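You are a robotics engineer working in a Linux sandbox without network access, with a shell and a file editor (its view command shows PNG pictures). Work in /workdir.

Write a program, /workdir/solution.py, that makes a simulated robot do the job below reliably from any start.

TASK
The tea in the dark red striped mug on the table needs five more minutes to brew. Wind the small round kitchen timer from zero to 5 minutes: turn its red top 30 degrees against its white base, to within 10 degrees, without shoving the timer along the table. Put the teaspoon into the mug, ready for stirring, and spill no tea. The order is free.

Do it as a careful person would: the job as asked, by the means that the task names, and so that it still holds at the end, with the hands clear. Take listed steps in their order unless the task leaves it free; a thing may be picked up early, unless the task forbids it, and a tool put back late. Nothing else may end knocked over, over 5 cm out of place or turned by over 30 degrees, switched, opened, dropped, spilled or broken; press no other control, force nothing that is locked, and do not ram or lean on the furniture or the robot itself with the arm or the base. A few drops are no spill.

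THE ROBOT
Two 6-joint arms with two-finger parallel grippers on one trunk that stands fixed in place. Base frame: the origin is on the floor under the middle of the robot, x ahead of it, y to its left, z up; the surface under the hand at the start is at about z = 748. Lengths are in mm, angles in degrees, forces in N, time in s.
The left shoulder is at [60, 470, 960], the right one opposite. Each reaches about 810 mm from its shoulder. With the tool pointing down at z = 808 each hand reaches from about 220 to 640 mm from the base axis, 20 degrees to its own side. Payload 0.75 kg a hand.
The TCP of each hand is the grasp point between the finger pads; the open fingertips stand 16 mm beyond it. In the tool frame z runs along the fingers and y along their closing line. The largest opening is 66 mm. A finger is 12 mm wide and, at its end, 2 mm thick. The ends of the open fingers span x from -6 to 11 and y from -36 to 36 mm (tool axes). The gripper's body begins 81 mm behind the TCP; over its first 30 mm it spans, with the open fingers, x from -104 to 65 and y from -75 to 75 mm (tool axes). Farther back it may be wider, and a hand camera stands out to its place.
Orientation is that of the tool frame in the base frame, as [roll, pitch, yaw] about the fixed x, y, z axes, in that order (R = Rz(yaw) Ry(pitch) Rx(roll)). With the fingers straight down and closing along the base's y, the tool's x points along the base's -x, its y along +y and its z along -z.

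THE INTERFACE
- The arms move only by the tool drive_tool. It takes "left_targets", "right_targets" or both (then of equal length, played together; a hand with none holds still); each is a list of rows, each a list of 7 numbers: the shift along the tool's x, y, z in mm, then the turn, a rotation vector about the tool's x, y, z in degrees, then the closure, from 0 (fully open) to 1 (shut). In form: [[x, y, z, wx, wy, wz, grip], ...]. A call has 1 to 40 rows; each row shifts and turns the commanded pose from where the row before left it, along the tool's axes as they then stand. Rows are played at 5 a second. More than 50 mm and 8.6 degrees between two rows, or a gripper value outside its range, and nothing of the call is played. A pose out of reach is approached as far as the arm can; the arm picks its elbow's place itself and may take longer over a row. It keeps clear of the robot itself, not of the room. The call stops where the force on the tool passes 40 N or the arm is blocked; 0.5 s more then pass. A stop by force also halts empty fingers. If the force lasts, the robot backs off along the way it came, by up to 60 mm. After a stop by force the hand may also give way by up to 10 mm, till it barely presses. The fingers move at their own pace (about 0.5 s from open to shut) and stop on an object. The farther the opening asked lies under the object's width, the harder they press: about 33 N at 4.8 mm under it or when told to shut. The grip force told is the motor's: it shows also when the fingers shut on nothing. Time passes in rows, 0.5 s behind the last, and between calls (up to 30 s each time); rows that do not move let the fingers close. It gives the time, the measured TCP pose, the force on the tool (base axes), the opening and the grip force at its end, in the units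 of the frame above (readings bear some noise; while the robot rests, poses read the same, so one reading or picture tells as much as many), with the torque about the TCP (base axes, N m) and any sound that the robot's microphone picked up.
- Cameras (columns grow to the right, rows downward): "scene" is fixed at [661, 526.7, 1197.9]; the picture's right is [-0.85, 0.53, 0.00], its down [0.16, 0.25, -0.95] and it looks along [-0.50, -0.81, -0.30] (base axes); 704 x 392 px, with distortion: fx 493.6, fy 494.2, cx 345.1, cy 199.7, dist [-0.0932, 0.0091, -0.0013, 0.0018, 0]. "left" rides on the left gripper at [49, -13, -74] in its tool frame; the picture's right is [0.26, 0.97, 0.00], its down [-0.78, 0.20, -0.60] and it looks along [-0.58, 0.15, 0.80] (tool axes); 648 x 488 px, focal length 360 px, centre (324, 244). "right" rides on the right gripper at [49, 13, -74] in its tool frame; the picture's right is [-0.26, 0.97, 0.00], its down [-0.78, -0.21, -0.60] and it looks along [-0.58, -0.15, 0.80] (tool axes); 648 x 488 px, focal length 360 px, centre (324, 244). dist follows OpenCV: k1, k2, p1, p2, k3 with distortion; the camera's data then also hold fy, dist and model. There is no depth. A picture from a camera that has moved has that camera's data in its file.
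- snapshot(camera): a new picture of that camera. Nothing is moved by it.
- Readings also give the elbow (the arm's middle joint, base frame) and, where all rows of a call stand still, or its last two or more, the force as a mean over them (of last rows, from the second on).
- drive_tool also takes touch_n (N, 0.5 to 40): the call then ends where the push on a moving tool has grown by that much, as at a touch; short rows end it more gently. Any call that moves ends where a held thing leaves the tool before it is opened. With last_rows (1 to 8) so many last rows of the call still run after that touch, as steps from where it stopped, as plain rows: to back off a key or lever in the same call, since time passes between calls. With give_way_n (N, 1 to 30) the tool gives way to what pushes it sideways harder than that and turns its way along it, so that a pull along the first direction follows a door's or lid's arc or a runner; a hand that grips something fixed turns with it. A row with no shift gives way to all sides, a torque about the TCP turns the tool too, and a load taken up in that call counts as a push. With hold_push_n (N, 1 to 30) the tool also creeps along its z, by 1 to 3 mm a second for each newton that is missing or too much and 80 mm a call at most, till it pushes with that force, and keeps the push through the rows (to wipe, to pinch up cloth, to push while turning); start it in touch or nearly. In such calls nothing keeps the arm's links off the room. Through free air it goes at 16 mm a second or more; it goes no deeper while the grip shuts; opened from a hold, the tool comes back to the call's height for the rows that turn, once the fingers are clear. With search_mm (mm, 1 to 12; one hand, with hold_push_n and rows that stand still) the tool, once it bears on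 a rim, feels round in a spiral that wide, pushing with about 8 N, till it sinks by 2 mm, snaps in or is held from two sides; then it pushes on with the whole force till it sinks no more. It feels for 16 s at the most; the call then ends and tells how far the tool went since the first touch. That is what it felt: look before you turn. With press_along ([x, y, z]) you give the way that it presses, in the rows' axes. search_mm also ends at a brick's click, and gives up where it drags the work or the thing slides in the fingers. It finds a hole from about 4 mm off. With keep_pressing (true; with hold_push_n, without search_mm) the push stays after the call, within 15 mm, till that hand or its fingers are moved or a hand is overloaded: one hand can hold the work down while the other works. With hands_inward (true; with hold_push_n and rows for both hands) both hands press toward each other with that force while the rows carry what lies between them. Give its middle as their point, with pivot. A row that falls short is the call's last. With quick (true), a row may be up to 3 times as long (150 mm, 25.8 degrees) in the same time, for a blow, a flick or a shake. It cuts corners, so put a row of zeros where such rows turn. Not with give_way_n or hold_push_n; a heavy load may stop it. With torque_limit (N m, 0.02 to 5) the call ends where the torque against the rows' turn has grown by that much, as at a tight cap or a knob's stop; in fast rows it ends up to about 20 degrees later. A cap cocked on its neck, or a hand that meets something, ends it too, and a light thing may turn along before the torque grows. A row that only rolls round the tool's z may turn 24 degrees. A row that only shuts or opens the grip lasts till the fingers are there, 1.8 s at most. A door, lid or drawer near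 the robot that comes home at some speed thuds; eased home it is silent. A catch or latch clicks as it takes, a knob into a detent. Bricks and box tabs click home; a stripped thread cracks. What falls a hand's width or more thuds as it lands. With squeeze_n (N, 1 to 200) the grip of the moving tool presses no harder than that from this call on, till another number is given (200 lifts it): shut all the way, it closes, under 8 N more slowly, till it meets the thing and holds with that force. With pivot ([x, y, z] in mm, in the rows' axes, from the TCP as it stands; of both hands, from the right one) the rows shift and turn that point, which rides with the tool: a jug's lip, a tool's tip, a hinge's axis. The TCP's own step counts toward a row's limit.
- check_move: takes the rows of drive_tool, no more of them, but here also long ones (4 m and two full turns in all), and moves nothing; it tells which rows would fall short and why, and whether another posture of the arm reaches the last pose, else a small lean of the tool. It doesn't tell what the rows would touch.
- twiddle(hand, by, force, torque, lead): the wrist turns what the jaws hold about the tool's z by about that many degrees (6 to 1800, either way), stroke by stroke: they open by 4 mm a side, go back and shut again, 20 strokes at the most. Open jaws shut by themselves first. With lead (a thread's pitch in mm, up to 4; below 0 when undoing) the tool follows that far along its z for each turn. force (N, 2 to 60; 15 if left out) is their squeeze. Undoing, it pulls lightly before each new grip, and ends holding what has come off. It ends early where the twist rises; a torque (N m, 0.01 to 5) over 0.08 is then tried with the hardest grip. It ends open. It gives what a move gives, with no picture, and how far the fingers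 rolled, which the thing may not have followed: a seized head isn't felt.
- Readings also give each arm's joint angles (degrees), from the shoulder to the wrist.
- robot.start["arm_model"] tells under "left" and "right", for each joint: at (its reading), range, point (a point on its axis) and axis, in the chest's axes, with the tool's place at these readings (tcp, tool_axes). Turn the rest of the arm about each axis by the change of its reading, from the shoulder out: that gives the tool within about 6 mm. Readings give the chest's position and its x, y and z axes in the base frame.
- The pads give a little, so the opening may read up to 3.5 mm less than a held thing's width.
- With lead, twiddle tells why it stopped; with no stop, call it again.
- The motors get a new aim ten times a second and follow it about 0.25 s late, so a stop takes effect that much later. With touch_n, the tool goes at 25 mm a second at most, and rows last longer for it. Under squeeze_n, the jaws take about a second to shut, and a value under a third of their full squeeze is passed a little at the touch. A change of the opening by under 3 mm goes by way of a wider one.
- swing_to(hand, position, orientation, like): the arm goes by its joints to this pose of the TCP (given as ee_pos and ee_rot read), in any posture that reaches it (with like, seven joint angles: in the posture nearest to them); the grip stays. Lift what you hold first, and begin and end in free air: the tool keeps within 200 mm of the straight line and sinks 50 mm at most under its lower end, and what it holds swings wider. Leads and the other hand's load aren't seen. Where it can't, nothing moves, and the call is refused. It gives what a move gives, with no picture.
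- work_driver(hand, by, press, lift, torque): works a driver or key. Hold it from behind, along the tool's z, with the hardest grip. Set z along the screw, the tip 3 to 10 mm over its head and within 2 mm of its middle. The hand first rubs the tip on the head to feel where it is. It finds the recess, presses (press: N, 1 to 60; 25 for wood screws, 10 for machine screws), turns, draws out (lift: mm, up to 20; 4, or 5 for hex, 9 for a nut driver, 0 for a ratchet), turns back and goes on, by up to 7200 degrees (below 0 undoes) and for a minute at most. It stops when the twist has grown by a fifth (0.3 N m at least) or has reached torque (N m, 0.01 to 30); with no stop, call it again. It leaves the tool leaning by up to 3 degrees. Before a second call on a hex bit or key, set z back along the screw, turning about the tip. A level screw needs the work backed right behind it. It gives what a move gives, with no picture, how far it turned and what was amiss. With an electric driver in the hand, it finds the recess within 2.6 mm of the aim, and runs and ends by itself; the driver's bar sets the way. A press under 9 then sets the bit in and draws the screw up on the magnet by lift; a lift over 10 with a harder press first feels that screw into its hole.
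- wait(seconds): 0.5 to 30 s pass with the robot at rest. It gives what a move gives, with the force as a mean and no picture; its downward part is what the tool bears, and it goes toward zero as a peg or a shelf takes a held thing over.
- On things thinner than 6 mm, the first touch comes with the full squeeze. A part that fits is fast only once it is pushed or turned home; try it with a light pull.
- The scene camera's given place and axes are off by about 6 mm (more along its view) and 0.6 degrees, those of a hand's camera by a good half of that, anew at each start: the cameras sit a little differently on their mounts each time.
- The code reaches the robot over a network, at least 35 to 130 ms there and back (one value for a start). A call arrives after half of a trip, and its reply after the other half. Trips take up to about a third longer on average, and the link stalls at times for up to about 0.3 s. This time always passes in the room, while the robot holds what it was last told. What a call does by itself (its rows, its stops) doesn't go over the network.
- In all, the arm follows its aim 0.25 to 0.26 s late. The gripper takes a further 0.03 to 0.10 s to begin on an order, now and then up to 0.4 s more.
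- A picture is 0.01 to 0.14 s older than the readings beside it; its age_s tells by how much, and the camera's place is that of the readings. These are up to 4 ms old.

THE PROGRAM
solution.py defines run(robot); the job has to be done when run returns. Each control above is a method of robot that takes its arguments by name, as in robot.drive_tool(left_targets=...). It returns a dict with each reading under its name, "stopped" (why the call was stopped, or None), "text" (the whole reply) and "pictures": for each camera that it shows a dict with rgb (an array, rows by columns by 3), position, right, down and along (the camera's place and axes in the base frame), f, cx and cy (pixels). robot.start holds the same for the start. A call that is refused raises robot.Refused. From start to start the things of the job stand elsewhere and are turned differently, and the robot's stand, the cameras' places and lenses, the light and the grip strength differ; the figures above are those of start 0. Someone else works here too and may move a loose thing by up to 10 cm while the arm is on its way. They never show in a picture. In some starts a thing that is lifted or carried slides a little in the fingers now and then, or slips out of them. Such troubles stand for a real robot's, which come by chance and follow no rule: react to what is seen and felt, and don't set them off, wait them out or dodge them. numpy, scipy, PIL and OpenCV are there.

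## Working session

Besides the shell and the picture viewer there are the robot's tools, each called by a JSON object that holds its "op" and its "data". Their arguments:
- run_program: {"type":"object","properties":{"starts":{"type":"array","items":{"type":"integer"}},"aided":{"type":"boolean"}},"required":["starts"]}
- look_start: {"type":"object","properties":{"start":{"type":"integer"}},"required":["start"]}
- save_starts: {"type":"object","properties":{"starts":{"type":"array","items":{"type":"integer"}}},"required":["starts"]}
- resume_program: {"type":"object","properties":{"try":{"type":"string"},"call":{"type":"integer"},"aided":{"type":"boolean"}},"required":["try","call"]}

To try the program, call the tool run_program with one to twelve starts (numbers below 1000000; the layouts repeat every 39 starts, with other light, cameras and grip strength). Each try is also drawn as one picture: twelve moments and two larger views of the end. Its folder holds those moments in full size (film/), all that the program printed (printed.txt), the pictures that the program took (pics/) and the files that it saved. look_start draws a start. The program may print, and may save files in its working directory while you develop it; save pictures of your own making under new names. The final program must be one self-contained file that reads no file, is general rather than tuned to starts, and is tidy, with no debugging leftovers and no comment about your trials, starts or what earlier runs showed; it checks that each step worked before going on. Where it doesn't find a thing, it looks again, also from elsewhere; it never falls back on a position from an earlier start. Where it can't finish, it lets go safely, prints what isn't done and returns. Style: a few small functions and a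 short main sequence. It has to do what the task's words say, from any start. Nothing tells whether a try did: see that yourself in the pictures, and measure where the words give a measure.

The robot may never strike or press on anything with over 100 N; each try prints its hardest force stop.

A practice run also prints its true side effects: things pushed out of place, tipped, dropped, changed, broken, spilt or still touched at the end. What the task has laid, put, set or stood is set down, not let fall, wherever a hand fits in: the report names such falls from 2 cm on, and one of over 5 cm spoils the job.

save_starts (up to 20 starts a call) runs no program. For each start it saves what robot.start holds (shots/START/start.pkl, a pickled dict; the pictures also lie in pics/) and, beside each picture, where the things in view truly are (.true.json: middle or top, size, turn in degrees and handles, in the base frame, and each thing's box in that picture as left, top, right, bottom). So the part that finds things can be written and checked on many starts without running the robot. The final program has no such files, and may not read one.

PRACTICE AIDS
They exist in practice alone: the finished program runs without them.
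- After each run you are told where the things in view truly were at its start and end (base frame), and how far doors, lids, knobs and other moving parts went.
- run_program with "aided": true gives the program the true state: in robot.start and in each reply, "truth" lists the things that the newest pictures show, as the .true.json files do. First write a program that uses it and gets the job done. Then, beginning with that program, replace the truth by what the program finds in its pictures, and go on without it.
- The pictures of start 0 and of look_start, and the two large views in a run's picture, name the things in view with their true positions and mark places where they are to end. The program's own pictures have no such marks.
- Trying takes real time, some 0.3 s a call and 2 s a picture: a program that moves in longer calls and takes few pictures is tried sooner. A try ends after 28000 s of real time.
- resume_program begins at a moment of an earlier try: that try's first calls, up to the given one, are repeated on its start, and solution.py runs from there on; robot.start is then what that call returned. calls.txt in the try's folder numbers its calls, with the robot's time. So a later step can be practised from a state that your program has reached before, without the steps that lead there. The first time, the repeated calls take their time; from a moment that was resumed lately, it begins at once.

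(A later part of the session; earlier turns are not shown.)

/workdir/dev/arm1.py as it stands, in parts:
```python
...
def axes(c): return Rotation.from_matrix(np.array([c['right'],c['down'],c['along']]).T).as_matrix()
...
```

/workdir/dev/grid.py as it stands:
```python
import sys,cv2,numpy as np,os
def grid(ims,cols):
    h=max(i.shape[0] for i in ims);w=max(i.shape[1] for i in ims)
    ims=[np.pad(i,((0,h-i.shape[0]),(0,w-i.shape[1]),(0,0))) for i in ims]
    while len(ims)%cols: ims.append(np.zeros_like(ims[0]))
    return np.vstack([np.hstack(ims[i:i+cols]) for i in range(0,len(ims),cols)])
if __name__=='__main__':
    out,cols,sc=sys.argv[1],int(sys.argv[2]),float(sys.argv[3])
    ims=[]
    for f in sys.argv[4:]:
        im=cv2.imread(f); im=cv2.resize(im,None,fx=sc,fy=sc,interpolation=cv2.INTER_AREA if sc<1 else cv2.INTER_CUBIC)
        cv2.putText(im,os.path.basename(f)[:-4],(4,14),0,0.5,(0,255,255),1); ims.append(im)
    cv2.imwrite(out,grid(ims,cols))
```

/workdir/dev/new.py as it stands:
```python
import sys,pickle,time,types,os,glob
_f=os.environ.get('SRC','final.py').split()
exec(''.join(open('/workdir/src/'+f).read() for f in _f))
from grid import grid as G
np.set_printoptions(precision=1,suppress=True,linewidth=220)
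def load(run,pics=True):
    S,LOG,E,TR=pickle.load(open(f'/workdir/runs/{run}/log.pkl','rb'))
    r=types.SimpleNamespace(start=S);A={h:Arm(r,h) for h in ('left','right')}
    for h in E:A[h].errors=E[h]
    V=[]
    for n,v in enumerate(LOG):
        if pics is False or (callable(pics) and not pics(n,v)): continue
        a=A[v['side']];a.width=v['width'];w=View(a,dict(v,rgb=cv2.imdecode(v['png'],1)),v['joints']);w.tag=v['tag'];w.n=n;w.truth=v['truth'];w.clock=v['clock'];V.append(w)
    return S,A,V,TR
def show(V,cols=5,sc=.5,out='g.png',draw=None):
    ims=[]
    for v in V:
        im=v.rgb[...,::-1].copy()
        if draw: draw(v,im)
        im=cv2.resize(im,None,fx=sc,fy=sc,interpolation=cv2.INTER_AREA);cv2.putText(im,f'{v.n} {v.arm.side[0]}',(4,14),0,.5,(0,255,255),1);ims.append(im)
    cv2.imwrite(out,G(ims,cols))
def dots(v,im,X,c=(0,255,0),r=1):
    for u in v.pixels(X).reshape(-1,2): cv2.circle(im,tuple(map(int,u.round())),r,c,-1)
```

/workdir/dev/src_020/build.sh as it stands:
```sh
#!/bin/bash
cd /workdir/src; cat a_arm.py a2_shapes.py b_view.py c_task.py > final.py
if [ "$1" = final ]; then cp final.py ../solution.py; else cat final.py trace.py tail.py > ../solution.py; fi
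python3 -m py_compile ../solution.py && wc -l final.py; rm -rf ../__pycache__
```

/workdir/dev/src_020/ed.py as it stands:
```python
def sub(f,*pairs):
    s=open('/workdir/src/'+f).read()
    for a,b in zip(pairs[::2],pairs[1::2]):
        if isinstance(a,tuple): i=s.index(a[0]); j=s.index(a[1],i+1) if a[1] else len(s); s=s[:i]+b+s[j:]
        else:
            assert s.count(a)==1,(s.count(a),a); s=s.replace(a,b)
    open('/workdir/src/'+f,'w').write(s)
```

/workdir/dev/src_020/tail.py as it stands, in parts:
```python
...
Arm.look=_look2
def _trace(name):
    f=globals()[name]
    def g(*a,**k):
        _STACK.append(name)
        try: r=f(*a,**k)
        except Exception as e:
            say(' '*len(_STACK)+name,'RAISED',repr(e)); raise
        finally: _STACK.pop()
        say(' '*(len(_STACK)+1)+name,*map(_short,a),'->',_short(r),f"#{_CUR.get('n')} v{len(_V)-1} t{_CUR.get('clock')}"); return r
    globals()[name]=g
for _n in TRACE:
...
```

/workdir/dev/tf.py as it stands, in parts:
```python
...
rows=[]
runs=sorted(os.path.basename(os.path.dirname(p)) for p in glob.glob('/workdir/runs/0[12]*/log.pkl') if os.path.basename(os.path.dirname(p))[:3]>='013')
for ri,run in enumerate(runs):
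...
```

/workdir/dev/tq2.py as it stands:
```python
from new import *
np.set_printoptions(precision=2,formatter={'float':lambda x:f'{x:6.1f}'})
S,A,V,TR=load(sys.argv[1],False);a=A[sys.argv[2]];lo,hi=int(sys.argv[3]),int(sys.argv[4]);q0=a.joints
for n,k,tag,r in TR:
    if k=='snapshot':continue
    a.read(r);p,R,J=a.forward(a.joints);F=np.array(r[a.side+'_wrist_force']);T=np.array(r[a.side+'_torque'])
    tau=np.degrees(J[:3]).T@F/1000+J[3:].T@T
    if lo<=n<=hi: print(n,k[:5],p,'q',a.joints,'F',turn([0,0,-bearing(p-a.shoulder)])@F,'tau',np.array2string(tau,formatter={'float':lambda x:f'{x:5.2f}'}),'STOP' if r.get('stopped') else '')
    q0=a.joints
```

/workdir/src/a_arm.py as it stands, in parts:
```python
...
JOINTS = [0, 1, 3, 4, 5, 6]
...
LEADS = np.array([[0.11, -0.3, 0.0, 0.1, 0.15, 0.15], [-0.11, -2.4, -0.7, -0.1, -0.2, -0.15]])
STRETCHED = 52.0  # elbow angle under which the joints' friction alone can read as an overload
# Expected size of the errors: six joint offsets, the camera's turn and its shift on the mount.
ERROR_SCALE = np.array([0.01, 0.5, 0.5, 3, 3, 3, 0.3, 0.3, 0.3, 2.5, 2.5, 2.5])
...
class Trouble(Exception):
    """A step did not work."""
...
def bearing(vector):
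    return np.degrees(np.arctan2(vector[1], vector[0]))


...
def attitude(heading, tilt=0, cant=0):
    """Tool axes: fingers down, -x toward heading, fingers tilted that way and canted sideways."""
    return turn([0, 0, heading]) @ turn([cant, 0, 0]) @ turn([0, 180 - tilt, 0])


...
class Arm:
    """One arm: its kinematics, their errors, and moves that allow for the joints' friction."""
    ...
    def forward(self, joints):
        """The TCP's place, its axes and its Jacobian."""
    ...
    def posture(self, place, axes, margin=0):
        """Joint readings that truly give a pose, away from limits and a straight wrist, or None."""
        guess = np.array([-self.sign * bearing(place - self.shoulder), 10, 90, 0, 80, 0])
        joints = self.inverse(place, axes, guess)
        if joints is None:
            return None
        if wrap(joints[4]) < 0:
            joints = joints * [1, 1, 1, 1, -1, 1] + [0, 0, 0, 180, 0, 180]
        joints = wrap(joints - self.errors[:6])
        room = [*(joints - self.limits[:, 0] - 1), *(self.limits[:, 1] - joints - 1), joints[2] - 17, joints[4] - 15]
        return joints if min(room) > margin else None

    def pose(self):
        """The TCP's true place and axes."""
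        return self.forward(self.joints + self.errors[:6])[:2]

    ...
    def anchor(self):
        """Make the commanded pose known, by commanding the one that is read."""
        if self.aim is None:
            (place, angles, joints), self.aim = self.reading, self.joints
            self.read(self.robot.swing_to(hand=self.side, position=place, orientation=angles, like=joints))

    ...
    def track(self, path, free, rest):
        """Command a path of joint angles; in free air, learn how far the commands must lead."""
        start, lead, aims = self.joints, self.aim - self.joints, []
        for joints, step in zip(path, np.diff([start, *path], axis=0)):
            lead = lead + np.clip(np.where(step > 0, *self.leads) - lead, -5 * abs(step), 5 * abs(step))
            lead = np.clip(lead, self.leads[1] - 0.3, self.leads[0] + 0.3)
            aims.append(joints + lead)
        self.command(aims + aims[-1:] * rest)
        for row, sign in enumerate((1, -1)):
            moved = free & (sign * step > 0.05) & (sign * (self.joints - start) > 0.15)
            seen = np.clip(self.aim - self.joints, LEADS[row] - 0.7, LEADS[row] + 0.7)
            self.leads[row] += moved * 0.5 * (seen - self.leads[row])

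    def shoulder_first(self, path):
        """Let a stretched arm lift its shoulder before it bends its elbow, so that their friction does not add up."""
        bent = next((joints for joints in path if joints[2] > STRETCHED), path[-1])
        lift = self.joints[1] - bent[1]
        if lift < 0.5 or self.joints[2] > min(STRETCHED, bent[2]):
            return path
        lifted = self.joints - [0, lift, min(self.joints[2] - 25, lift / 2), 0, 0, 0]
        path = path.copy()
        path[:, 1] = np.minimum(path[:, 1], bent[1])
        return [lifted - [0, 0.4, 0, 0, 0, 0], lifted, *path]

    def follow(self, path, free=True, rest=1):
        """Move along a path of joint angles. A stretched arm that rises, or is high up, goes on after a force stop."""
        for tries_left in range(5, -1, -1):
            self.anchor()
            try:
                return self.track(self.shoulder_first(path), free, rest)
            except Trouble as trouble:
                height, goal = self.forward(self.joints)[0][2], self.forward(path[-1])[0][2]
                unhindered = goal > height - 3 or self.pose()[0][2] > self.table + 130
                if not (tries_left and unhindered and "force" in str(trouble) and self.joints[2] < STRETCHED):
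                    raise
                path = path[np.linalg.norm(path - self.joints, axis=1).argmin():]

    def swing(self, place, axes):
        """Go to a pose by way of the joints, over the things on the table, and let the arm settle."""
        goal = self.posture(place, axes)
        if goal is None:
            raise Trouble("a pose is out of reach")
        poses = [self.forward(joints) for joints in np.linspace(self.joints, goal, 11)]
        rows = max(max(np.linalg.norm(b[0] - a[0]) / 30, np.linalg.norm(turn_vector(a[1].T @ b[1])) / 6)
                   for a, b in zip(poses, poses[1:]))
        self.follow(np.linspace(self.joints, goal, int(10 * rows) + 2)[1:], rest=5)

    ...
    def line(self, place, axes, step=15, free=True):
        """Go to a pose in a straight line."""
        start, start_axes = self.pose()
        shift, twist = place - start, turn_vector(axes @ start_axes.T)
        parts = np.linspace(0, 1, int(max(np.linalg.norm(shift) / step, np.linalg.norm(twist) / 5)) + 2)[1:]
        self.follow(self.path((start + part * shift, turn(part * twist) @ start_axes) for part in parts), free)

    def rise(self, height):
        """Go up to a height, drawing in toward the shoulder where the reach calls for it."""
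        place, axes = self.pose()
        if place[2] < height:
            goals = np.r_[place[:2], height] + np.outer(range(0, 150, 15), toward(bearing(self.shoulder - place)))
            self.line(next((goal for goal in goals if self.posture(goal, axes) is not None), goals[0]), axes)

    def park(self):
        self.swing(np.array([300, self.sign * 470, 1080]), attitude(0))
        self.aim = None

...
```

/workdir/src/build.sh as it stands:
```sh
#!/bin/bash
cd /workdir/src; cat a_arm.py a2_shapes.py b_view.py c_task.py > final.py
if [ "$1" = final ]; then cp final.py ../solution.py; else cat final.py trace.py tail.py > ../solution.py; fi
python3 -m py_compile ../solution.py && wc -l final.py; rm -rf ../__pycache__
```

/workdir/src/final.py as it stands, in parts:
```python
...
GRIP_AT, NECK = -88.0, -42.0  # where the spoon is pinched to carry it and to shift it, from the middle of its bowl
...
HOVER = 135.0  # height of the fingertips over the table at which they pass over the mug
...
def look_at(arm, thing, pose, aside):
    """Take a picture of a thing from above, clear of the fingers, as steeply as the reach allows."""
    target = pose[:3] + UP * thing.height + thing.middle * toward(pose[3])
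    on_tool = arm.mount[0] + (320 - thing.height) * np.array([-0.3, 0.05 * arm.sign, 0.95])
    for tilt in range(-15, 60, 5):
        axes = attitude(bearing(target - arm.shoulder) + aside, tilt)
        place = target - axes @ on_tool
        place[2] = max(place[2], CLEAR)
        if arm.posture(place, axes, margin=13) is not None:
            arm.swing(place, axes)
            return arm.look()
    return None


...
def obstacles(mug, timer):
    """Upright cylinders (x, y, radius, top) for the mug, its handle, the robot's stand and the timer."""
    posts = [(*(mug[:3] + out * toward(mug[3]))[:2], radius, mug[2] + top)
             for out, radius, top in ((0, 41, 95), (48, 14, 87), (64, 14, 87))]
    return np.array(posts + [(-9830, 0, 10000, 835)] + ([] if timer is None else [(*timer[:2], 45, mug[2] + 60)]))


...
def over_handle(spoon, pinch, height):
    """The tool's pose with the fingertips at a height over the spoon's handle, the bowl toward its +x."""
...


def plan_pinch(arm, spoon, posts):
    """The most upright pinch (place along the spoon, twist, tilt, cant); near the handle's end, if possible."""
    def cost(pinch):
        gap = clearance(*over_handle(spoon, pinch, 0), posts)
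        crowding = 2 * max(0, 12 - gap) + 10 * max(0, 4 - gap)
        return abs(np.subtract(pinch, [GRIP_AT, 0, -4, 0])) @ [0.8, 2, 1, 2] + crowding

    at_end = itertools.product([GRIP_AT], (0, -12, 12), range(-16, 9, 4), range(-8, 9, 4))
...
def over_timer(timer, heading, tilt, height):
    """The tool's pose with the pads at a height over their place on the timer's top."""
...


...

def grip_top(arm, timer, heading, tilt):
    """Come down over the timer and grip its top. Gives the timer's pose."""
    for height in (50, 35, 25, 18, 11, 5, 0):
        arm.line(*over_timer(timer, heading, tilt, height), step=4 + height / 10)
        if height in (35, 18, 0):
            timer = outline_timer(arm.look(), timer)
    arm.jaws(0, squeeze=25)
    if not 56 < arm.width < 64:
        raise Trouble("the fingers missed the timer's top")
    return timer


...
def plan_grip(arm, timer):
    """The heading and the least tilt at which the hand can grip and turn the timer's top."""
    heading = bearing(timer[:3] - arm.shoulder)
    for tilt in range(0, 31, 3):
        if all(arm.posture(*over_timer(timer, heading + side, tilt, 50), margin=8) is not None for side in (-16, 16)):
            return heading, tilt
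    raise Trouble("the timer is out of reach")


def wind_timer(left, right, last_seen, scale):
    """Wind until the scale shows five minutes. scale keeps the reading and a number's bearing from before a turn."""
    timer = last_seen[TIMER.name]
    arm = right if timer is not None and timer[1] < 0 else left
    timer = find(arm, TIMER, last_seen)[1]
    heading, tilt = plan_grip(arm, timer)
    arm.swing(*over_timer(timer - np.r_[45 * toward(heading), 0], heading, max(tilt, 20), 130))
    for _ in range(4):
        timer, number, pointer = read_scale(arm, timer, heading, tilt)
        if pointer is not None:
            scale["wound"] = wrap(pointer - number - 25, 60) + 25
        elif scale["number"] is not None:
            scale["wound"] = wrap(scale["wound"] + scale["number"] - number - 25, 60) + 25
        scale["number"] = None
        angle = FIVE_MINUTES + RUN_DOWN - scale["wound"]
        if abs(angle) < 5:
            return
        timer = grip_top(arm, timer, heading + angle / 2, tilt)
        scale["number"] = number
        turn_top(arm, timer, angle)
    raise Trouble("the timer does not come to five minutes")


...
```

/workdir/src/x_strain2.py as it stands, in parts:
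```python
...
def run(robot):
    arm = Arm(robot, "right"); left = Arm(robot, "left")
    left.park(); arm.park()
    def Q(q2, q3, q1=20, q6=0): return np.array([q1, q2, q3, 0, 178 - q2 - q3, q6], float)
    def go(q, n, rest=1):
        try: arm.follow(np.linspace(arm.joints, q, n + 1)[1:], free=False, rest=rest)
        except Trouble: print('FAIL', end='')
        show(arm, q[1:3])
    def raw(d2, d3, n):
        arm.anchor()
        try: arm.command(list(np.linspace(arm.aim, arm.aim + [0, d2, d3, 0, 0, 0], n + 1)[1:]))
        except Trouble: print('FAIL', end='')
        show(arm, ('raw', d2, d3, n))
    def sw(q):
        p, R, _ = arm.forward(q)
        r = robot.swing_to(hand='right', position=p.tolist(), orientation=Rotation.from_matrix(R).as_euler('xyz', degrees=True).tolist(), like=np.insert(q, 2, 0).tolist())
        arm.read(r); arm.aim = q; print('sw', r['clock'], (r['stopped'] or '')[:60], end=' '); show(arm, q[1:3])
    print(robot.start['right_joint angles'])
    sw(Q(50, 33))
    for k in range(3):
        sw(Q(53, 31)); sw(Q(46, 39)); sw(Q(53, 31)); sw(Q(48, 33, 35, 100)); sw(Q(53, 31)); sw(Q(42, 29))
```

```bash
cd /workdir/src; cat > /tmp/e.py <<'EOF'
import sys; sys.path.insert(0,'/workdir/src')
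from ed import sub
sub('a_arm.py',
'''STRETCHED = 52.0  # elbow angle under which the joints' friction alone can read as an overload
''','''# With the elbow straighter than this, and the wrist farther out, the joints' friction can read as an overload.
EASY_ELBOW, EASY_REACH = 50.0, 570.0
WRIST = 200.0  # from the wrist's middle to the TCP
''',
'''joints[2] - 17, joints[4] - 15]''','''joints[2] - 20, joints[4] - 15]''',
'''    def pose(self):
''','''    def stretch(self, place, axes):
        """How far a pose takes the wrist beyond easy reach."""
        return max(0, np.linalg.norm(place - WRIST * axes[:, 2] - self.shoulder) - EASY_REACH)

    def pose(self):
''',
('    def shoulder_first(self','    def swing(self'),
'''    def shoulder_first(self, path):
        """Let a stretched arm lift its shoulder before it bends its elbow, so that their friction does not add up."""
        bent = next((joints for joints in path if joints[2] > EASY_ELBOW), path[-1])
        if bent[1] > self.joints[1] - 0.5 or self.joints[2] > min(EASY_ELBOW, bent[2]) - 2:
            return path
        lift, path = np.array([0, -1, 0, 0, 1, 0]), np.vstack([self.joints, path])
        path += np.outer(np.maximum(path[:, 1] - bent[1], 0), lift)
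        path[:, 2] = np.maximum(path[:, 2], 25)
        return [path[0] + 2 * lift, *path]

    def follow(self, path, free=True, rest=1):
        """Move along a path of joint angles. A stretched arm goes on after a force stop, unless it nears the table."""
        goal = self.forward(path[-1] + self.errors[:6])[0]
        for tries_left in range(5, -1, -1):
            self.anchor()
            try:
                return self.track(self.shoulder_first(path), free, rest)
            except Trouble as trouble:
                nearing = goal[2] < min(self.pose()[0][2], self.table + 130)
                if nearing or not tries_left or "force" not in str(trouble) or self.joints[2] > EASY_ELBOW:
                    raise
                path = path[np.linalg.norm(path - self.joints, axis=1).argmin():]

''',
'''            self.line(next((goal for goal in goals if self.posture(goal, axes) is not None), goals[0]), axes)
''','''            costs = [(self.posture(goal, axes) is None, self.stretch(goal, axes)) for goal in goals]
            self.line(goals[costs.index(min(costs))], axes)
''')
sub('c_task.py',
'if arm.posture(place, axes, margin=13) is not None:','if not arm.stretch(place, axes) and arm.posture(place, axes, margin=10) is not None:',
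'''        return abs(np.subtract(pinch, [GRIP_AT, 0, -4, 0])) @ [0.8, 2, 1, 2] + crowding
''','''        strain = 0.8 * arm.stretch(*over_handle(spoon, pinch, HOVER))
        return abs(np.subtract(pinch, [GRIP_AT, 0, -4, 0])) @ [0.8, 2, 1, 2] + crowding + strain
''',
('''    """The heading and the least tilt''','''def wind_timer'''),
'''    """The heading and the tilt at which the hand grips the timer's top: upright, as far as easy reach allows."""
    heading, choices = bearing(timer[:3] - arm.shoulder), []
    for tilt in range(0, 31, 3):
        poses = [over_timer(timer, heading + side, tilt, 50) for side in (-16, 16)]
        if all(arm.posture(*pose, margin=5) is not None for pose in poses):
            choices.append((tilt + arm.stretch(*poses[0]) / 3, tilt))
    if not choices:
        raise Trouble("the timer is out of reach")
    return heading, min(choices)[1]


''')
EOF
python3 /tmp/e.py; ./build.sh final;  awk 'length>120 {print FILENAME": "FNR": "length}' final.py; cd ../dev; time python3 t9.py; python3 - <<'EOF'
import os;os.chdir('/workdir/dev');import sys;sys.path.insert(0,'.')
from t7 import *
r.errors=np.zeros(12)
for d in range(540,720,20):
    try: print(d,plan_grip(r,np.r_[60+d*.7071,-470+d*.7071,750,0])[1],end='; ')
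    except Trouble: print(d,'no')
print(plan_pinch(r,np.array([501.1,-19,750,106.7]),obstacles(np.array([649,-190,750,276.]),None)))
EOF
```

```text
877 final.py
1 neck (-42.0, 0, 0, -18) 24 [ 633 -201  282] [ 562 -294  306]
0 neck (-42.0, 0, 6, 0) 55 [ 523 -207  198] [ 539 -367  195]
0 neck (-42.0, 0, 6, 0) 33 [ 447 -114  201] [542  -5  97]
1 nopinch [554  57 120] [ 575 -305  190]
0 neck (-42.0, 0, 12, 0) 92 [ 534 -174  202] [ 555 -386  125]
0 neck (-42.0, 0, -6, 18) 15 [457 -36 155] [537   5  89]
1 neck (-42.0, 0, 36, 0) 81 [ 595 -126  224] [ 533 -332   98]
0 (-88.0, 0, -4, 4, 5, 60, 27.0, 8, 16) [ 290 -157   48] [ 506 -360   74]
0 neck (-42.0, 0, 12, 0) 59 [ 516 -170  183] [ 562 -342  295]
1 neck (-42.0, 0, 0, 0) 9 [ 425 -168  129] [ 447 -299  169]
0 neck (-42.0, 0, 18, 0) 91 [ 500 -112  224] [ 552 -315  342]
0 neck (-42.0, 0, 30, 0) 65 [524 -74 180] [ 556 -297  207]
0 neck (-42.0, 0, 18, 0) 54 [ 558 -194  245] [ 558 -369  108]
[{-12.0: 3, 0.0: 285}, {-16.0: 2, -12.0: 6, -8.0: 5, -4.0: 250, 0.0: 6, 4.0: 2, 8.0: 17}, {-8.0: 10, -4.0: 5, 0.0: 257, 4.0: 4, 8.0: 12}, {13.0: 2, 20.0: 4, 27.0: 282}, {6.0: 18, 7.0: 2, 8.0: 252, 9.0: 9, 10.0: 2, 14.0: 4, 15.0: 1}]
540 0; 560 0; 580 3; 600 9; 620 15; 640 21; 660 27; 680 30; 700 no
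(-88.0, 0, -8, 8)
real	0m48.136s
user	1m33.781s
sys	0m0.085s
```

```bash
cd /workdir/src; ./build.sh
```

```text
877 final.py
```

{"op": "run_program", "data": {"starts": [20,27,42,47,45,57], "aided": true}}

```text
start 20: the program ran to its end; ended at 246 s after 132 calls; force stops 0; side effects: none; picture: runs/027_start20/film.png
truly, at the start (base frame, mm): dial middle [501.0, 173.0, 796.0], turned to 0.0 degrees (shut 0.0, open 355.0); teaspoon middle [512.0, -65.0, 752.0], turned 107.0 degrees; red mug middle [648.0, -210.0, 796.0], turned -82.0 degrees; lid middle [415.0, 430.0, 941.0], turned -90.0 degrees; kitchen timer middle [501.0, 173.0, 765.0], turned 136.0 degrees; orange juice bottle middle [415.0, 430.0, 847.0], turned -90.0 degrees
truly, at the end (base frame, mm): dial middle [501.0, 173.0, 796.0], turned to 29.7 degrees (shut 0.0, open 355.0); teaspoon middle [661.0, -196.0, 812.0], turned 168.0 degrees; red mug middle [648.0, -210.0, 796.0], turned -82.0 degrees; lid middle [415.0, 430.0, 941.0], turned -90.0 degrees; orange juice bottle middle [415.0, 430.0, 847.0], turned -90.0 degrees
truly, parts that move: dial turns from 0 (shut) to 355 (open) degrees: 0 at the start, 0 to 31.7 on the way, 29.7 at the end; bread bin lid turns from 0 (shut) to 78 (open) degrees: -0 at the start, -0 to -0 on the way, -0 at the end; kitchen scale tare button slides from 0 (shut) to 2 (open) mm: -0 at the start, -0 to -0 on the way, -0 at the end

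start 27: the program ran to its end; ended at 241 s after 131 calls; force stops 0; side effects: none; picture: runs/027_start27/film.png
truly, at the start (base frame, mm): dial middle [558.0, 199.0, 796.0], turned to 0.0 degrees (shut 0.0, open 355.0); teaspoon middle [470.0, -176.0, 752.0], turned -103.0 degrees; red mug middle [552.0, -86.0, 796.0], turned -91.0 degrees; lid middle [362.0, 430.0, 941.0], turned -90.0 degrees; orange juice bottle middle [362.0, 430.0, 847.0], turned -90.0 degrees; kitchen timer middle [558.0, 199.0, 765.0], turned -93.0 degrees
truly, at the end (base frame, mm): dial middle [558.0, 200.0, 796.0], turned to 30.0 degrees (shut 0.0, open 355.0); teaspoon middle [568.0, -69.0, 812.0], turned 179.0 degrees; red mug middle [552.0, -86.0, 796.0], turned -91.0 degrees; lid middle [362.0, 430.0, 941.0], turned -90.0 degrees; orange juice bottle middle [362.0, 430.0, 847.0], turned -90.0 degrees
truly, parts that move: dial turns from 0 (shut) to 355 (open) degrees: 0 at the start, 0 to 32 on the way, 30 at the end; bread bin lid turns from 0 (shut) to 78 (open) degrees: -0 at the start, -0 to -0 on the way, -0 at the end; kitchen scale tare button slides from 0 (shut) to 2 (open) mm: -0 at the start, -0 to -0 on the way, -0 at the end

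start 42: the program ran to its end; ended at 355 s after 192 calls; force stops 0; side effects: none; picture: runs/027_start42/film.png
truly, at the start (base frame, mm): dial middle [556.0, 70.0, 796.0], turned to 0.0 degrees (shut 0.0, open 355.0); teaspoon middle [329.0, -145.0, 752.0], turned -8.0 degrees; red mug middle [534.0, -261.0, 796.0], turned 77.0 degrees; lid middle [350.0, 303.0, 941.0], turned -90.0 degrees; orange juice bottle middle [350.0, 303.0, 847.0], turned -90.0 degrees; kitchen timer middle [556.0, 70.0, 765.0], turned -103.0 degrees
truly, at the end (base frame, mm): dial middle [551.0, 66.0, 796.0], turned to 27.1 degrees (shut 0.0, open 355.0); teaspoon middle [538.0, -262.0, 813.0], turned -121.0 degrees; red mug middle [534.0, -261.0, 796.0], turned 77.0 degrees; lid middle [350.0, 303.0, 941.0], turned -90.0 degrees; orange juice bottle middle [350.0, 303.0, 847.0], turned -90.0 degrees
truly, parts that move: dial turns from 0 (shut) to 355 (open) degrees: 0 at the start, 0 to 29.1 on the way, 27.1 at the end; bread bin lid turns from 0 (shut) to 78 (open) degrees: -0 at the start, -0 to -0 on the way, -0 at the end; kitchen scale tare button slides from 0 (shut) to 2 (open) mm: -0 at the start, -0 to -0 on the way, -0 at the end
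put_spoon_in_mug: stopped in row 9 (right hand): the held thing left the tool; the commanded pose is now the measured one

start 47: the program ran to its end; ended at 46 s after 42 calls; force stops 0; side effects: none; picture: runs/027_start47/film.png
truly, at the start (base frame, mm): dial middle [513.0, -20.0, 796.0], turned to 0.0 degrees (shut 0.0, open 355.0); teaspoon middle [327.0, -288.0, 752.0], turned -142.0 degrees; red mug middle [499.0, -327.0, 796.0], turned -54.0 degrees; lid middle [300.0, 194.0, 941.0], turned -90.0 degrees; orange juice bottle middle [300.0, 194.0, 847.0], turned -90.0 degrees; kitchen timer middle [513.0, -20.0, 765.0], turned -15.0 degrees; bread bin lid middle [634.0, 200.0, 864.0], turned to -0.0 degrees (shut 0.0, open 78.0)
truly, at the end (base frame, mm): dial middle [513.0, -20.0, 796.0], turned to 0.0 degrees (shut 0.0, open 355.0); teaspoon middle [327.0, -288.0, 752.0], turned -142.0 degrees; red mug middle [499.0, -327.0, 796.0], turned -54.0 degrees; lid middle [300.0, 194.0, 941.0], turned -90.0 degrees; orange juice bottle middle [300.0, 194.0, 847.0], turned -90.0 degrees
truly, parts that move: dial turns from 0 (shut) to 355 (open) degrees: 0 at the start, 0 to 0 on the way, 0 at the end; bread bin lid turns from 0 (shut) to 78 (open) degrees: -0 at the start, -0 to -0 on the way, -0 at the end
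g: left hand out of reach, approached as far as the arm can
g: left hand out of reach, approached as far as the arm can
g: left hand out of reach, approached as far as the arm can
g: left hand out of reach, approached as far as the arm can
g: left hand out of reach, approached as far as the arm can
g: left hand out of reach, approached as far as the arm can
Not done: the teaspoon is not in the mug.
Not done: the timer is not wound to five minutes.
g: left hand out of reach, approached as far as the arm can
g: left hand out of reach, approached as far as the arm can
g: left hand out of reach, approached as far as the arm can
g: left hand out of reach, approached as far as the arm can

start 45: the program ran to its end; ended at 340 s after 173 calls; force stops 0; side effects: none; picture: runs/027_start45/film.png
truly, at the start (base frame, mm): dial middle [387.0, 82.0, 796.0], turned to 0.0 degrees (shut 0.0, open 355.0); teaspoon middle [558.0, -82.0, 752.0], turned 18.0 degrees; red mug middle [552.0, -313.0, 796.0], turned -67.0 degrees; kitchen timer middle [387.0, 82.0, 765.0], turned -177.0 degrees; lid middle [350.0, 392.0, 941.0], turned -90.0 degrees; orange juice bottle middle [350.0, 392.0, 847.0], turned -90.0 degrees
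truly, at the end (base frame, mm): dial middle [387.0, 82.0, 796.0], turned to 29.7 degrees (shut 0.0, open 355.0); teaspoon middle [557.0, -287.0, 812.0], turned -130.0 degrees; red mug middle [552.0, -313.0, 796.0], turned -67.0 degrees; lid middle [350.0, 392.0, 941.0], turned -90.0 degrees; orange juice bottle middle [350.0, 392.0, 847.0], turned -90.0 degrees
truly, parts that move: dial turns from 0 (shut) to 355 (open) degrees: 0 at the start, 0 to 31.8 on the way, 29.7 at the end; bread bin lid turns from 0 (shut) to 78 (open) degrees: -0 at the start, -0 to -0 on the way, -0 at the end; kitchen scale tare button slides from 0 (shut) to 2 (open) mm: -0 at the start, -0 to -0 on the way, -0 at the end
put_spoon_in_mug: the teaspoon is no longer under the hand

start 57: the program ran to its end; ended at 238 s after 132 calls; force stops 0; side effects: none; picture: runs/027_start57/film.png
truly, at the start (base frame, mm): dial middle [528.0, 223.0, 796.0], turned to 0.0 degrees (shut 0.0, open 355.0); teaspoon middle [486.0, -92.0, 752.0], turned -175.0 degrees; red mug middle [545.0, 15.0, 796.0], turned 112.0 degrees; kitchen timer middle [528.0, 223.0, 765.0], turned 173.0 degrees; lid middle [328.0, 480.0, 941.0], turned -90.0 degrees; orange juice bottle middle [328.0, 480.0, 847.0], turned -90.0 degrees
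truly, at the end (base frame, mm): dial middle [527.0, 223.0, 796.0], turned to 28.7 degrees (shut 0.0, open 355.0); teaspoon middle [557.0, 20.0, 815.0], turned -98.0 degrees; red mug middle [545.0, 15.0, 796.0], turned 112.0 degrees; lid middle [328.0, 480.0, 941.0], turned -90.0 degrees; orange juice bottle middle [328.0, 480.0, 847.0], turned -90.0 degrees
truly, parts that move: dial turns from 0 (shut) to 355 (open) degrees: 0 at the start, 0 to 30.7 on the way, 28.7 at the end; bread bin lid turns from 0 (shut) to 78 (open) degrees: -0 at the start, -0 to -0 on the way, -0 at the end; kitchen scale tare button slides from 0 (shut) to 2 (open) mm: -0 at the start, -0 to -0 on the way, -0 at the end
```

```bash
cd /workdir/dev; python3 tq2.py 027_start47 left 0 12 | cut -c1-110; head -8 ../runs/027_start47/log.txt | cut -c1-300; grep -E "plan_grip|turn_top|read_scale|grip_top|outline" ../runs/027_start42/log.txt | cut -c1-170; python3 - <<'EOF'
import sys;sys.path.insert(0,'.')
from new import *
for p in sorted(glob.glob('/workdir/runs/0[12]*/log.pkl')):
    run=p.split('/')[-2]
    if run[:3]<'013': continue
    S,LOG,E,TR=pickle.load(open(p,'rb'))
    D=[t['centre'][:2] for _,_,_,r in TR for t in r.get('truth') or [] if t['name']=='dial']
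    L=[l for l in open(p[:-3]+'txt') if 'plan_grip' in l or 'grip_top' in l]
    if D and L: print(run,np.subtract(D[-1],D[0]),L[0].split('->')[-1].split('#')[0] if 'plan_grip' in L[0] else L[0].split(']')[1][:16],end=' | ')
print()
J=[]
for p in glob.glob('/workdir/shots/*/start.pkl'):
    S=pickle.load(open(p,'rb'))
    for h in('left','right'): J.append([*np.array(S[h+'_joint angles'])[JOINTS],*S[h+'_ee_pos']])
J=np.array(J);print(len(J));print(J[np.argsort(J[:,2])[:12]])
EOF
```

```text
1 wait [ 289.8  -12.0 1032.1] q [  64.5   44.2   26.7    0.1  109.5   64.4] F [ -26.1   -0.1   -9.9] tau [ 0.0
2 swing [ 289.8  -12.1 1027.7] q [  64.5   44.8   26.5    0.1  109.8   64.4] F [   3.6   -0.3    5.4] tau [ 0.
3 drive [ 244.5   83.1 1172.1] q [  64.5   26.2   29.6    0.1  125.8   64.5] F [  24.9    0.8   14.6] tau [-0.
4 wait [ 244.4   83.3 1172.1] q [  64.5   26.1   29.8    0.1  125.7   64.5] F [  23.8   -0.5   13.7] tau [ 0.2
5 swing [ 244.4   83.2 1170.5] q [  64.4   25.8   30.6    0.2  125.2   64.5] F [   3.5   -0.6    7.1] tau [ 0.
6 drive [ 240.9   91.4 1169.9] q [  64.4   24.3   33.3    0.1  125.7   64.4] F [  26.3    0.2   17.3] tau [-0.
7 wait [ 240.8   91.6 1169.7] q [  64.4   24.4   33.3    0.2  125.8   64.4] F [  26.5    0.1   17.6] tau [-0.0
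8 swing [ 241.0   90.6 1167.1] q [  64.5   24.7   33.4    0.1  125.8   64.4] F [  -7.7   -0.1   -2.7] tau [ 0.
9 drive [ 238.4   96.2 1165.6] q [  64.4   23.5   35.8    0.1  125.8   64.4] F [  24.5   -0.3   13.6] tau [ 0.
10 wait [ 238.3   96.4 1165.6] q [  64.4   23.4   36.0    0.1  125.8   64.4] F [  20.9    0.2    9.8] tau [-0.
11 swing [ 238.6   95.6 1161.3] q [  64.5   23.4   36.9    0.1  125.4   64.5] F [ -10.9    0.1   -6.1] tau [-0
12 drive [ 235.3  102.6 1162.0] q [  64.4   22.0   39.2    0.2  125.5   64.4] F [  25.7    0.4   16.7] tau [-0
   !! 3 drive_tool None {'left hand out of reach, approached as far as the arm can': 'row 7 (row 7: joint 5 at its end (1 is at the shoulder); short by 33.0 mm and 0.0 degrees)'}
  withdraw RAISED Trouble('left hand out of reach, approached as far as the arm can')
   !! 6 drive_tool None {'left hand out of reach, approached as far as the arm can': 'row 1 (row 1: joint 5 at its end (1 is at the shoulder); short by 24.0 mm and 0.0 degrees)'}
  withdraw RAISED Trouble('left hand out of reach, approached as far as the arm can')
   !! 9 drive_tool None {'left hand out of reach, approached as far as the arm can': 'row 1 (row 1: joint 5 at its end (1 is at the shoulder); short by 20.0 mm and 0.0 degrees)'}
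  withdraw RAISED Trouble('left hand out of reach, approached as far as the arm can')
   !! 12 drive_tool None {'left hand out of reach, approached as far as the arm can': 'row 1 (row 1: joint 5 at its end (1 is at the shoulder); short by 21.0 mm and 0.0 degrees)'}
  withdraw RAISED Trouble('left hand out of reach, approached as far as the arm can')
  plan_grip l [547.   63.6 750.   -3.2] -> (-39.86,21) #149 v36 t295.4
   outline_timer v37 [548.9  63.2 750.   -3.2] -> [546.5  65.8 753.4   0. ] #152 v37 t299.8
  read_scale l [547.   63.6 750.   -3.2] -39.86 21 -> ([546.5  65.8 753.4   0. ],-12.74,166.85) #152 v37 t299.8
   outline_timer v38 [546.5  65.8 753.4   0. ] -> [546.7  65.3 753.3   0. ] #155 v38 t303.1
   outline_timer v39 [546.7  65.3 753.3   0. ] -> [546.5  65.3 753.1   0. ] #158 v39 t305.8
   outline_timer v40 [546.5  65.3 753.1   0. ] -> [546.7  65.  752.5   0. ] #162 v40 t309.6
  grip_top l [546.5  65.8 753.4   0. ] -23.65 21 -> [546.7  65.  752.5   0. ] #163 v40 t311.3
  turn_top l [546.7  65.  752.5   0. ] 32.42 -> None #166 v40 t317.9
   outline_timer v41 [542.3  62.4 752.5   0. ] -> [542.3  63.8 753.5   0. ] #168 v41 t319.5
  read_scale l [546.7  65.  752.5   0. ] -39.86 21 -> ([542.3  63.8 753.5   0. ],15.13,159.36) #168 v41 t319.5
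   outline_timer v42 [542.3  63.8 753.5   0. ] -> [542.3  63.8 753.4   0. ] #171 v42 t322.8
   outline_timer v43 [542.3  63.8 753.4   0. ] -> [542.6  63.5 753.1   0. ] #174 v43 t325.5
   outline_timer v44 [542.6  63.5 753.1   0. ] -> [542.7  63.5 752.6   0. ] #178 v44 t329.5
  grip_top l [542.3  63.8 753.5   0. ] -35.97 21 -> [542.7  63.5 752.6   0. ] #179 v44 t331.3
  turn_top l [542.7  63.5 752.6   0. ] 7.77 -> None #182 v44 t337.8
   outline_timer v45 [540.8  60.2 752.6   0. ] -> [540.9  61.7 753.3   0. ] #184 v45 t339.5
  read_scale l [542.7  63.5 752.6   0. ] -39.86 21 -> ([540.9  61.7 753.3   0. ],9.06,157.52) #184 v45 t339.5
016_start39 [ 0. -1.]  (-61.10,0)  | 016_start41 [0. 0.]  (50.08,0)  | 016_start42 [0. 1.]  (-39.82,15)  | 016_start50 [1. 0.]  (52.93,0)  | 016_start51 [0. 0.]  (-39.04,0)  | 016_start52 [-2.  0.]  (44.99,12)  | 016_start53 [0. 0.]  (-59.73,0)  | 016_start54 [0. 0.]  (-46.64,0)  | 016_start55 [-1.  0.]  (-49.66,0)  | 016_start56 [0. 0.]  (-50.77,0)  | 016_start58 [0. 1.]  (-55.10,0)  | 019_start78 [0. 0.]  (-61.40,0)  | 019_start79 [0. 0.]  (-61.21,0)  | 019_start82 [0. 0.]  (-44.72,0)  | 019_start83 [ 1. -1.]  (-49.21,0)  | 019_start85 [0. 0.]  (-47.39,0)  | 019_start86 [0. 1.]  (44.94,15)  | 019_start87 [ 0. -1.]  (60.25,0)  | 019_start88 [0. 1.]  (-49.29,0)  | 019_start95 [-1. -1.]  (-50.90,0)  | 019_start96 [-1.  0.]  (-27.74,0)  | 020_start117 [0. 0.]  (-61.35,0)  | 020_start118 [0. 0.]  (-61.27,0)  | 020_start121 [1. 0.]  (-44.77,0)  | 020_start122 [0. 0.]  (-49.21,0)  | 020_start126 [-1.  0.]  (60.39,0)  | 020_start135 [0. 0.]  (-27.62,0)  | 020_start92 [0. 0.]  (-59.35,0)  | 020_start94 [ 0. -1.]  (-49.60,0)  | 027_start20 [0. 0.]  (-34.16,0)  | 027_start27 [0. 1.]  (-28.46,0)  | 027_start42 [-5. -4.]  (-39.86,21)  | 027_start45 [0. 0.]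  (-49.27,0)  | 027_start57 [-1.  0.]  (-27.66,0)  | 
40
[[  64.9   50.1   16.3    0.1  114.3   64.8  288.9  -20.3 1026.8]
 [  56.5   42.9   30.2    0.   107.8   56.4  353.3   26.6 1026.7]
 [  64.3   42.    31.6    0.1  107.2   64.2  289.8   -7.7 1027.7]
 [  63.4   38.2   32.8    0.1  109.7   63.3  289.9   11.1 1056.7]
 [  62.9   36.2   33.3    0.1  111.3   62.7  288.9   21.3 1071.9]
 [  64.    39.1   37.1    0.   104.6   63.9  289.8   -0.5 1026.9]
 [  63.6   36.5   41.8    0.1  102.6   63.5  290.     7.1 1026.9]
 [  55.3   34.4   45.3    0.   101.1   55.1  351.2   49.6 1028. ]
 [  54.8   31.5   50.3   -0.1   99.    54.7  349.1   60.3 1028. ]
 [  54.6   30.7   51.7   -0.1   98.5   54.6  348.8   63.6 1027.6]
 [  61.1   23.    52.5   -0.1  105.3   61.   282.4   67.4 1088. ]
 [  54.2   28.2   55.8    0.    96.8   54.   347.    72.9 1028.2]]
```

```bash
cd /workdir/src; cat > /tmp/e.py <<'EOF'
import sys; sys.path.insert(0,'/workdir/src')
from ed import sub
sub('a_arm.py',
'''        """Command a path of joint angles; in free air, learn how far the commands must lead."""
''','''        """Command a path of joint angles; in free air, learn how far the commands must lead."""
        self.anchor()
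''',
('    def shoulder_first(self','    def swing(self'),
'''    def shoulder_first(self, path):
        """The rest of a path, with the shoulder lifted ahead of the elbow, so that their friction does not add up."""
        path = np.vstack([self.joints, self.joints, path[np.linalg.norm(path - self.joints, axis=1).argmin():]])
        bent = next((joints for joints in path if joints[2] > EASY_ELBOW), path[-1])
        lifts = np.maximum(path[:, 1] - bent[1], 0)
        lifts[0] += 2
        path[:, 1] -= lifts
        path[:, 2] = np.maximum(path[:, 2], 25)
        path[:, 4] += np.clip(self.limits[4, 1] - 10 - path[:, 4], 0, lifts)
        return path

    def follow(self, path, free=True, rest=1):
        """Move along a path of joint angles. A stretched arm goes on after a force stop, unless it nears the table."""
        route, goal = path, self.forward(path[-1] + self.errors[:6])[0]
        for _ in range(6):
            try:
                return self.track(route, free, rest)
            except Trouble as trouble:
                nearing = goal[2] < min(self.pose()[0][2], self.table + 130)
                if nearing or "force" not in str(trouble) or self.joints[2] > EASY_ELBOW:
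                    raise
                route = self.shoulder_first(path)
        raise Trouble(f"the {self.side} arm is held up")

''')
sub('c_task.py','tilt + arm.stretch(*poses[0]) / 3','tilt ** 2 / 4 + arm.stretch(*poses[0])',
"timer's top: upright, as far as easy reach allows.","timer's top: nearly upright, without much stretching.")
EOF
python3 /tmp/e.py; ./build.sh final;  awk 'length>120 {print FILENAME": "FNR": "length}' final.py;  cat > x_strain.py <<'EOF'

_drive = Arm.drive
def drive(self, steps, **k):
    try: _drive(self, steps, **k)
    except Trouble as t: print('<%s/%d %.0f>' % (str(t).split()[3], len(steps), self.joints[2]), end=''); raise
Arm.drive = drive
def run(robot):
    arm = Arm(robot, "right"); left = Arm(robot, "left")
    left.track(left.shoulder_first(np.linspace(left.joints, left.posture(np.array([300, 470, 1080]), attitude(0)), 20)), True, 1)
    left.park(); arm.park()
    def Q(q2, q3, q1=20, q6=0): return np.array([q1, q2, q3, 0, 178 - q2 - q3, q6], float)
    def go(q, n, rest=1):
        try: arm.follow(np.linspace(arm.joints, q, n + 1)[1:], free=False, rest=rest)
        except Trouble as t: print('FAIL', t, end='')
    go(Q(50, 33), 25)
    for q2, q3 in ((53, 31), (55, 25), (40, 33)):
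        print('\n', q2, q3, end=': ')
        for n, roll in ((3, 0), (24, 1), (24, -1)):
            a, b = Q(q2, q3), Q(q2 - 4, q3 + 8, 20 - 12 * roll, -100 * roll)
            go(a + [0, 2, 4, 0, -6, 0], 12); print('a', end=''); go(a, 3); print('b', end='')
            go(b, n); print('c ', end='')
        for k in range(2):
            print('\n lift', end=' ')
            go(Q(q2, q3 + 3), 8); print('a', end=''); go(Q(q2 - 1.5, q3 + 3), 4); print('b', end=''); go(Q(q2 - 8, q3 + 3 * k), 8); print('c', end='')
            arm.park(); print('p', end='')
EOF
cat a_arm.py x_strain.py > ../solution.py
```

```text
879 final.py
```

{"op": "run_program", "data": {"starts": [27,47], "aided": true}}

```text
start 27: the program ran to its end; ended at 207 s after 85 calls; force stops 11, the hardest at 40 N; side effects: none; picture: runs/028_start27/film.png
truly, at the start (base frame, mm): dial middle [558.0, 199.0, 796.0], turned to 0.0 degrees (shut 0.0, open 355.0); teaspoon middle [470.0, -176.0, 752.0], turned -103.0 degrees; red mug middle [552.0, -86.0, 796.0], turned -91.0 degrees; lid middle [362.0, 430.0, 941.0], turned -90.0 degrees; orange juice bottle middle [362.0, 430.0, 847.0], turned -90.0 degrees; kitchen timer middle [558.0, 199.0, 765.0], turned -93.0 degrees
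truly, at the end (base frame, mm): dial middle [558.0, 199.0, 796.0], turned to 0.0 degrees (shut 0.0, open 355.0); teaspoon middle [470.0, -176.0, 752.0], turned -103.0 degrees; red mug middle [552.0, -86.0, 796.0], turned -91.0 degrees; lid middle [362.0, 430.0, 941.0], turned -90.0 degrees; orange juice bottle middle [362.0, 430.0, 847.0], turned -90.0 degrees
truly, parts that move: dial turns from 0 (shut) to 355 (open) degrees: 0 at the start, 0 to 0 on the way, 0 at the end; kitchen scale tare button slides from 0 (shut) to 2 (open) mm: -0 at the start, -0 to -0 on the way, -0 at the end

 53 31: ab<3/4 35>c ab<9/25 34>c ab<5/25 32>c 
 lift a<4/5 33>bcp
 lift abcp
 55 25: ab<4/4 32>c ab<6/25 30>c ab<9/25 28>c 
 lift a<5/5 28>bcp
 lift a<4/5 28>bcp
 40 33: abc ab<13/25 36>c ab<7/25 34>c 
 lift abcp
 lift abcp

start 47: the program ran to its end; ended at 172 s after 63 calls; force stops 0; side effects: none; picture: runs/028_start47/film.png
truly, at the start (base frame, mm): dial middle [513.0, -20.0, 796.0], turned to 0.0 degrees (shut 0.0, open 355.0); teaspoon middle [327.0, -288.0, 752.0], turned -142.0 degrees; red mug middle [499.0, -327.0, 796.0], turned -54.0 degrees; lid middle [300.0, 194.0, 941.0], turned -90.0 degrees; orange juice bottle middle [300.0, 194.0, 847.0], turned -90.0 degrees; kitchen timer middle [513.0, -20.0, 765.0], turned -15.0 degrees; bread bin lid middle [634.0, 200.0, 864.0], turned to -0.0 degrees (shut 0.0, open 78.0)
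truly, at the end (base frame, mm): dial middle [513.0, -20.0, 796.0], turned to 0.0 degrees (shut 0.0, open 355.0); teaspoon middle [327.0, -288.0, 752.0], turned -142.0 degrees; red mug middle [499.0, -327.0, 796.0], turned -54.0 degrees; lid middle [300.0, 194.0, 941.0], turned -90.0 degrees; orange juice bottle middle [300.0, 194.0, 847.0], turned -90.0 degrees
truly, parts that move: dial turns from 0 (shut) to 355 (open) degrees: 0 at the start, 0 to 0 on the way, 0 at the end; bread bin lid turns from 0 (shut) to 78 (open) degrees: -0 at the start, -0 to -0 on the way, -0 at the end; kitchen scale tare button slides from 0 (shut) to 2 (open) mm: -0 at the start, -0 to -0 on the way, -0 at the end

 53 31: abc abc abc 
 lift abcp
 lift abcp
 55 25: abc abc abc 
 lift abcp
 lift abcp
 40 33: abc abc abc 
 lift abcp
 lift abcp
```

```bash
cd /workdir/src; sed -i 's/^def _trace(name):/def _trace(name):/; s/    globals()\[name\]=g/    g.__name__=name; globals()[name]=g/' tail.py; ./build.sh; cd ../runs/021_start29; grep -n -B4 wait calls.txt | awk -F'[-:]' '{print $2}' | tr '\n' ';' | cut -c1-1500; ls pics | tr '\n' ' '
```

```text
879 final.py
1 1.1 s wait;2 1.9 s swing_to;3 6.9 s drive_tool;4 8.0 s wait;;69 142.9 s drive_tool;70 143.9 s drive_tool;71 145.5 s drive_tool;72 147.6 s drive_tool;73 148.7 s wait;74 149.6 s swing_to;75 151.4 s drive_tool;76 152.5 s wait;;111 215.6 s drive_tool;112 217.2 s drive_tool;113 219.8 s drive_tool;114 223.5 s drive_tool;115 224.6 s wait;116 225.4 s swing_to;117 227.2 s drive_tool;118 228.3 s wait;;172 330.8 s drive_tool;173 332.4 s drive_tool;174 334.2 s drive_tool;175 336.4 s drive_tool;176 337.6 s wait;177 338.4 s swing_to;178 345.2 s drive_tool;179 346.3 s wait;;181 349.1 s drive_tool;182 353.6 s drive_tool;183 357.2 s drive_tool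;184 357.3 s snapshot;185 358.8 s wait;186 359.6 s swing_to;187 361.4 s drive_tool;188 362.5 s wait;;208 391.9 s drive_tool;209 394.1 s drive_tool;210 396.1 s drive_tool;211 396.2 s snapshot;212 397.4 s wait;213 398.2 s swing_to;214 399.4 s drive_tool;215 401.6 s drive_tool;216 405.4 s drive_tool;217 406.5 s wait;
000_left.json 000_left.png 000_right.json 000_right.png 000_scene.json 000_scene.png 010_left.json 010_left.png 013_left.json 013_left.png 015_left.json 015_left.png 018_left.json 018_left.png 021_left.json 021_left.png 023_left.json 023_left.png 026_left.json 026_left.png 028_left.json 028_left.png 032_right.json 032_right.png 035_right.json 035_right.png 037_right.json 037_right.png 040_right.json 040_right.png 043_right.json 043_right.png 045_right.json 045_right.png 048_right.json 048_right.png 050_right.json 050_right.png 055_right.json 055_right.png 058_left.json 058_left.png 062_right.json 062_right.png 065_right.json 065_right.png 070_right.json 070_right.png 072_right.json 072_right.png 074_right.json 074_right.png 077_right.json 077_right.png 084_right.json 084_right.png 105_right.json 105_right.png 108_left.json 108_left.png 111_right.json 111_right.png 114_right.json 114_right.png 119_right.json 119_right.png 121_right.json 121_right.png 123_right.json 123_right.png 125_right.json 125_right.png 132_right.json 132_right.png 152_right.json 152_right.png 155_left.json 155_left.png 158_right.json 158_right.png 160_right.json 160_right.png 163_right.json 163_right.png 165_right.json 165_right.png 167_right.json 167_right.png 169_right.json 169_right.png 171_right.json 171_right.png 174_right.json 174_right.png 178_right.json 178_right.png 180_right.json 180_right.png 182_right.json 182_right.png 184_right.json 184_right.png 191_right.json 191_right.png 203_left.json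 203_left.png 219_right.json 219_right.png 227_left.json 227_left.png 231_left.json 231_left.png 234_left.json 234_left.png 237_left.json 237_left.png 241_left.json 241_left.png 247_left.json 247_left.png 
```

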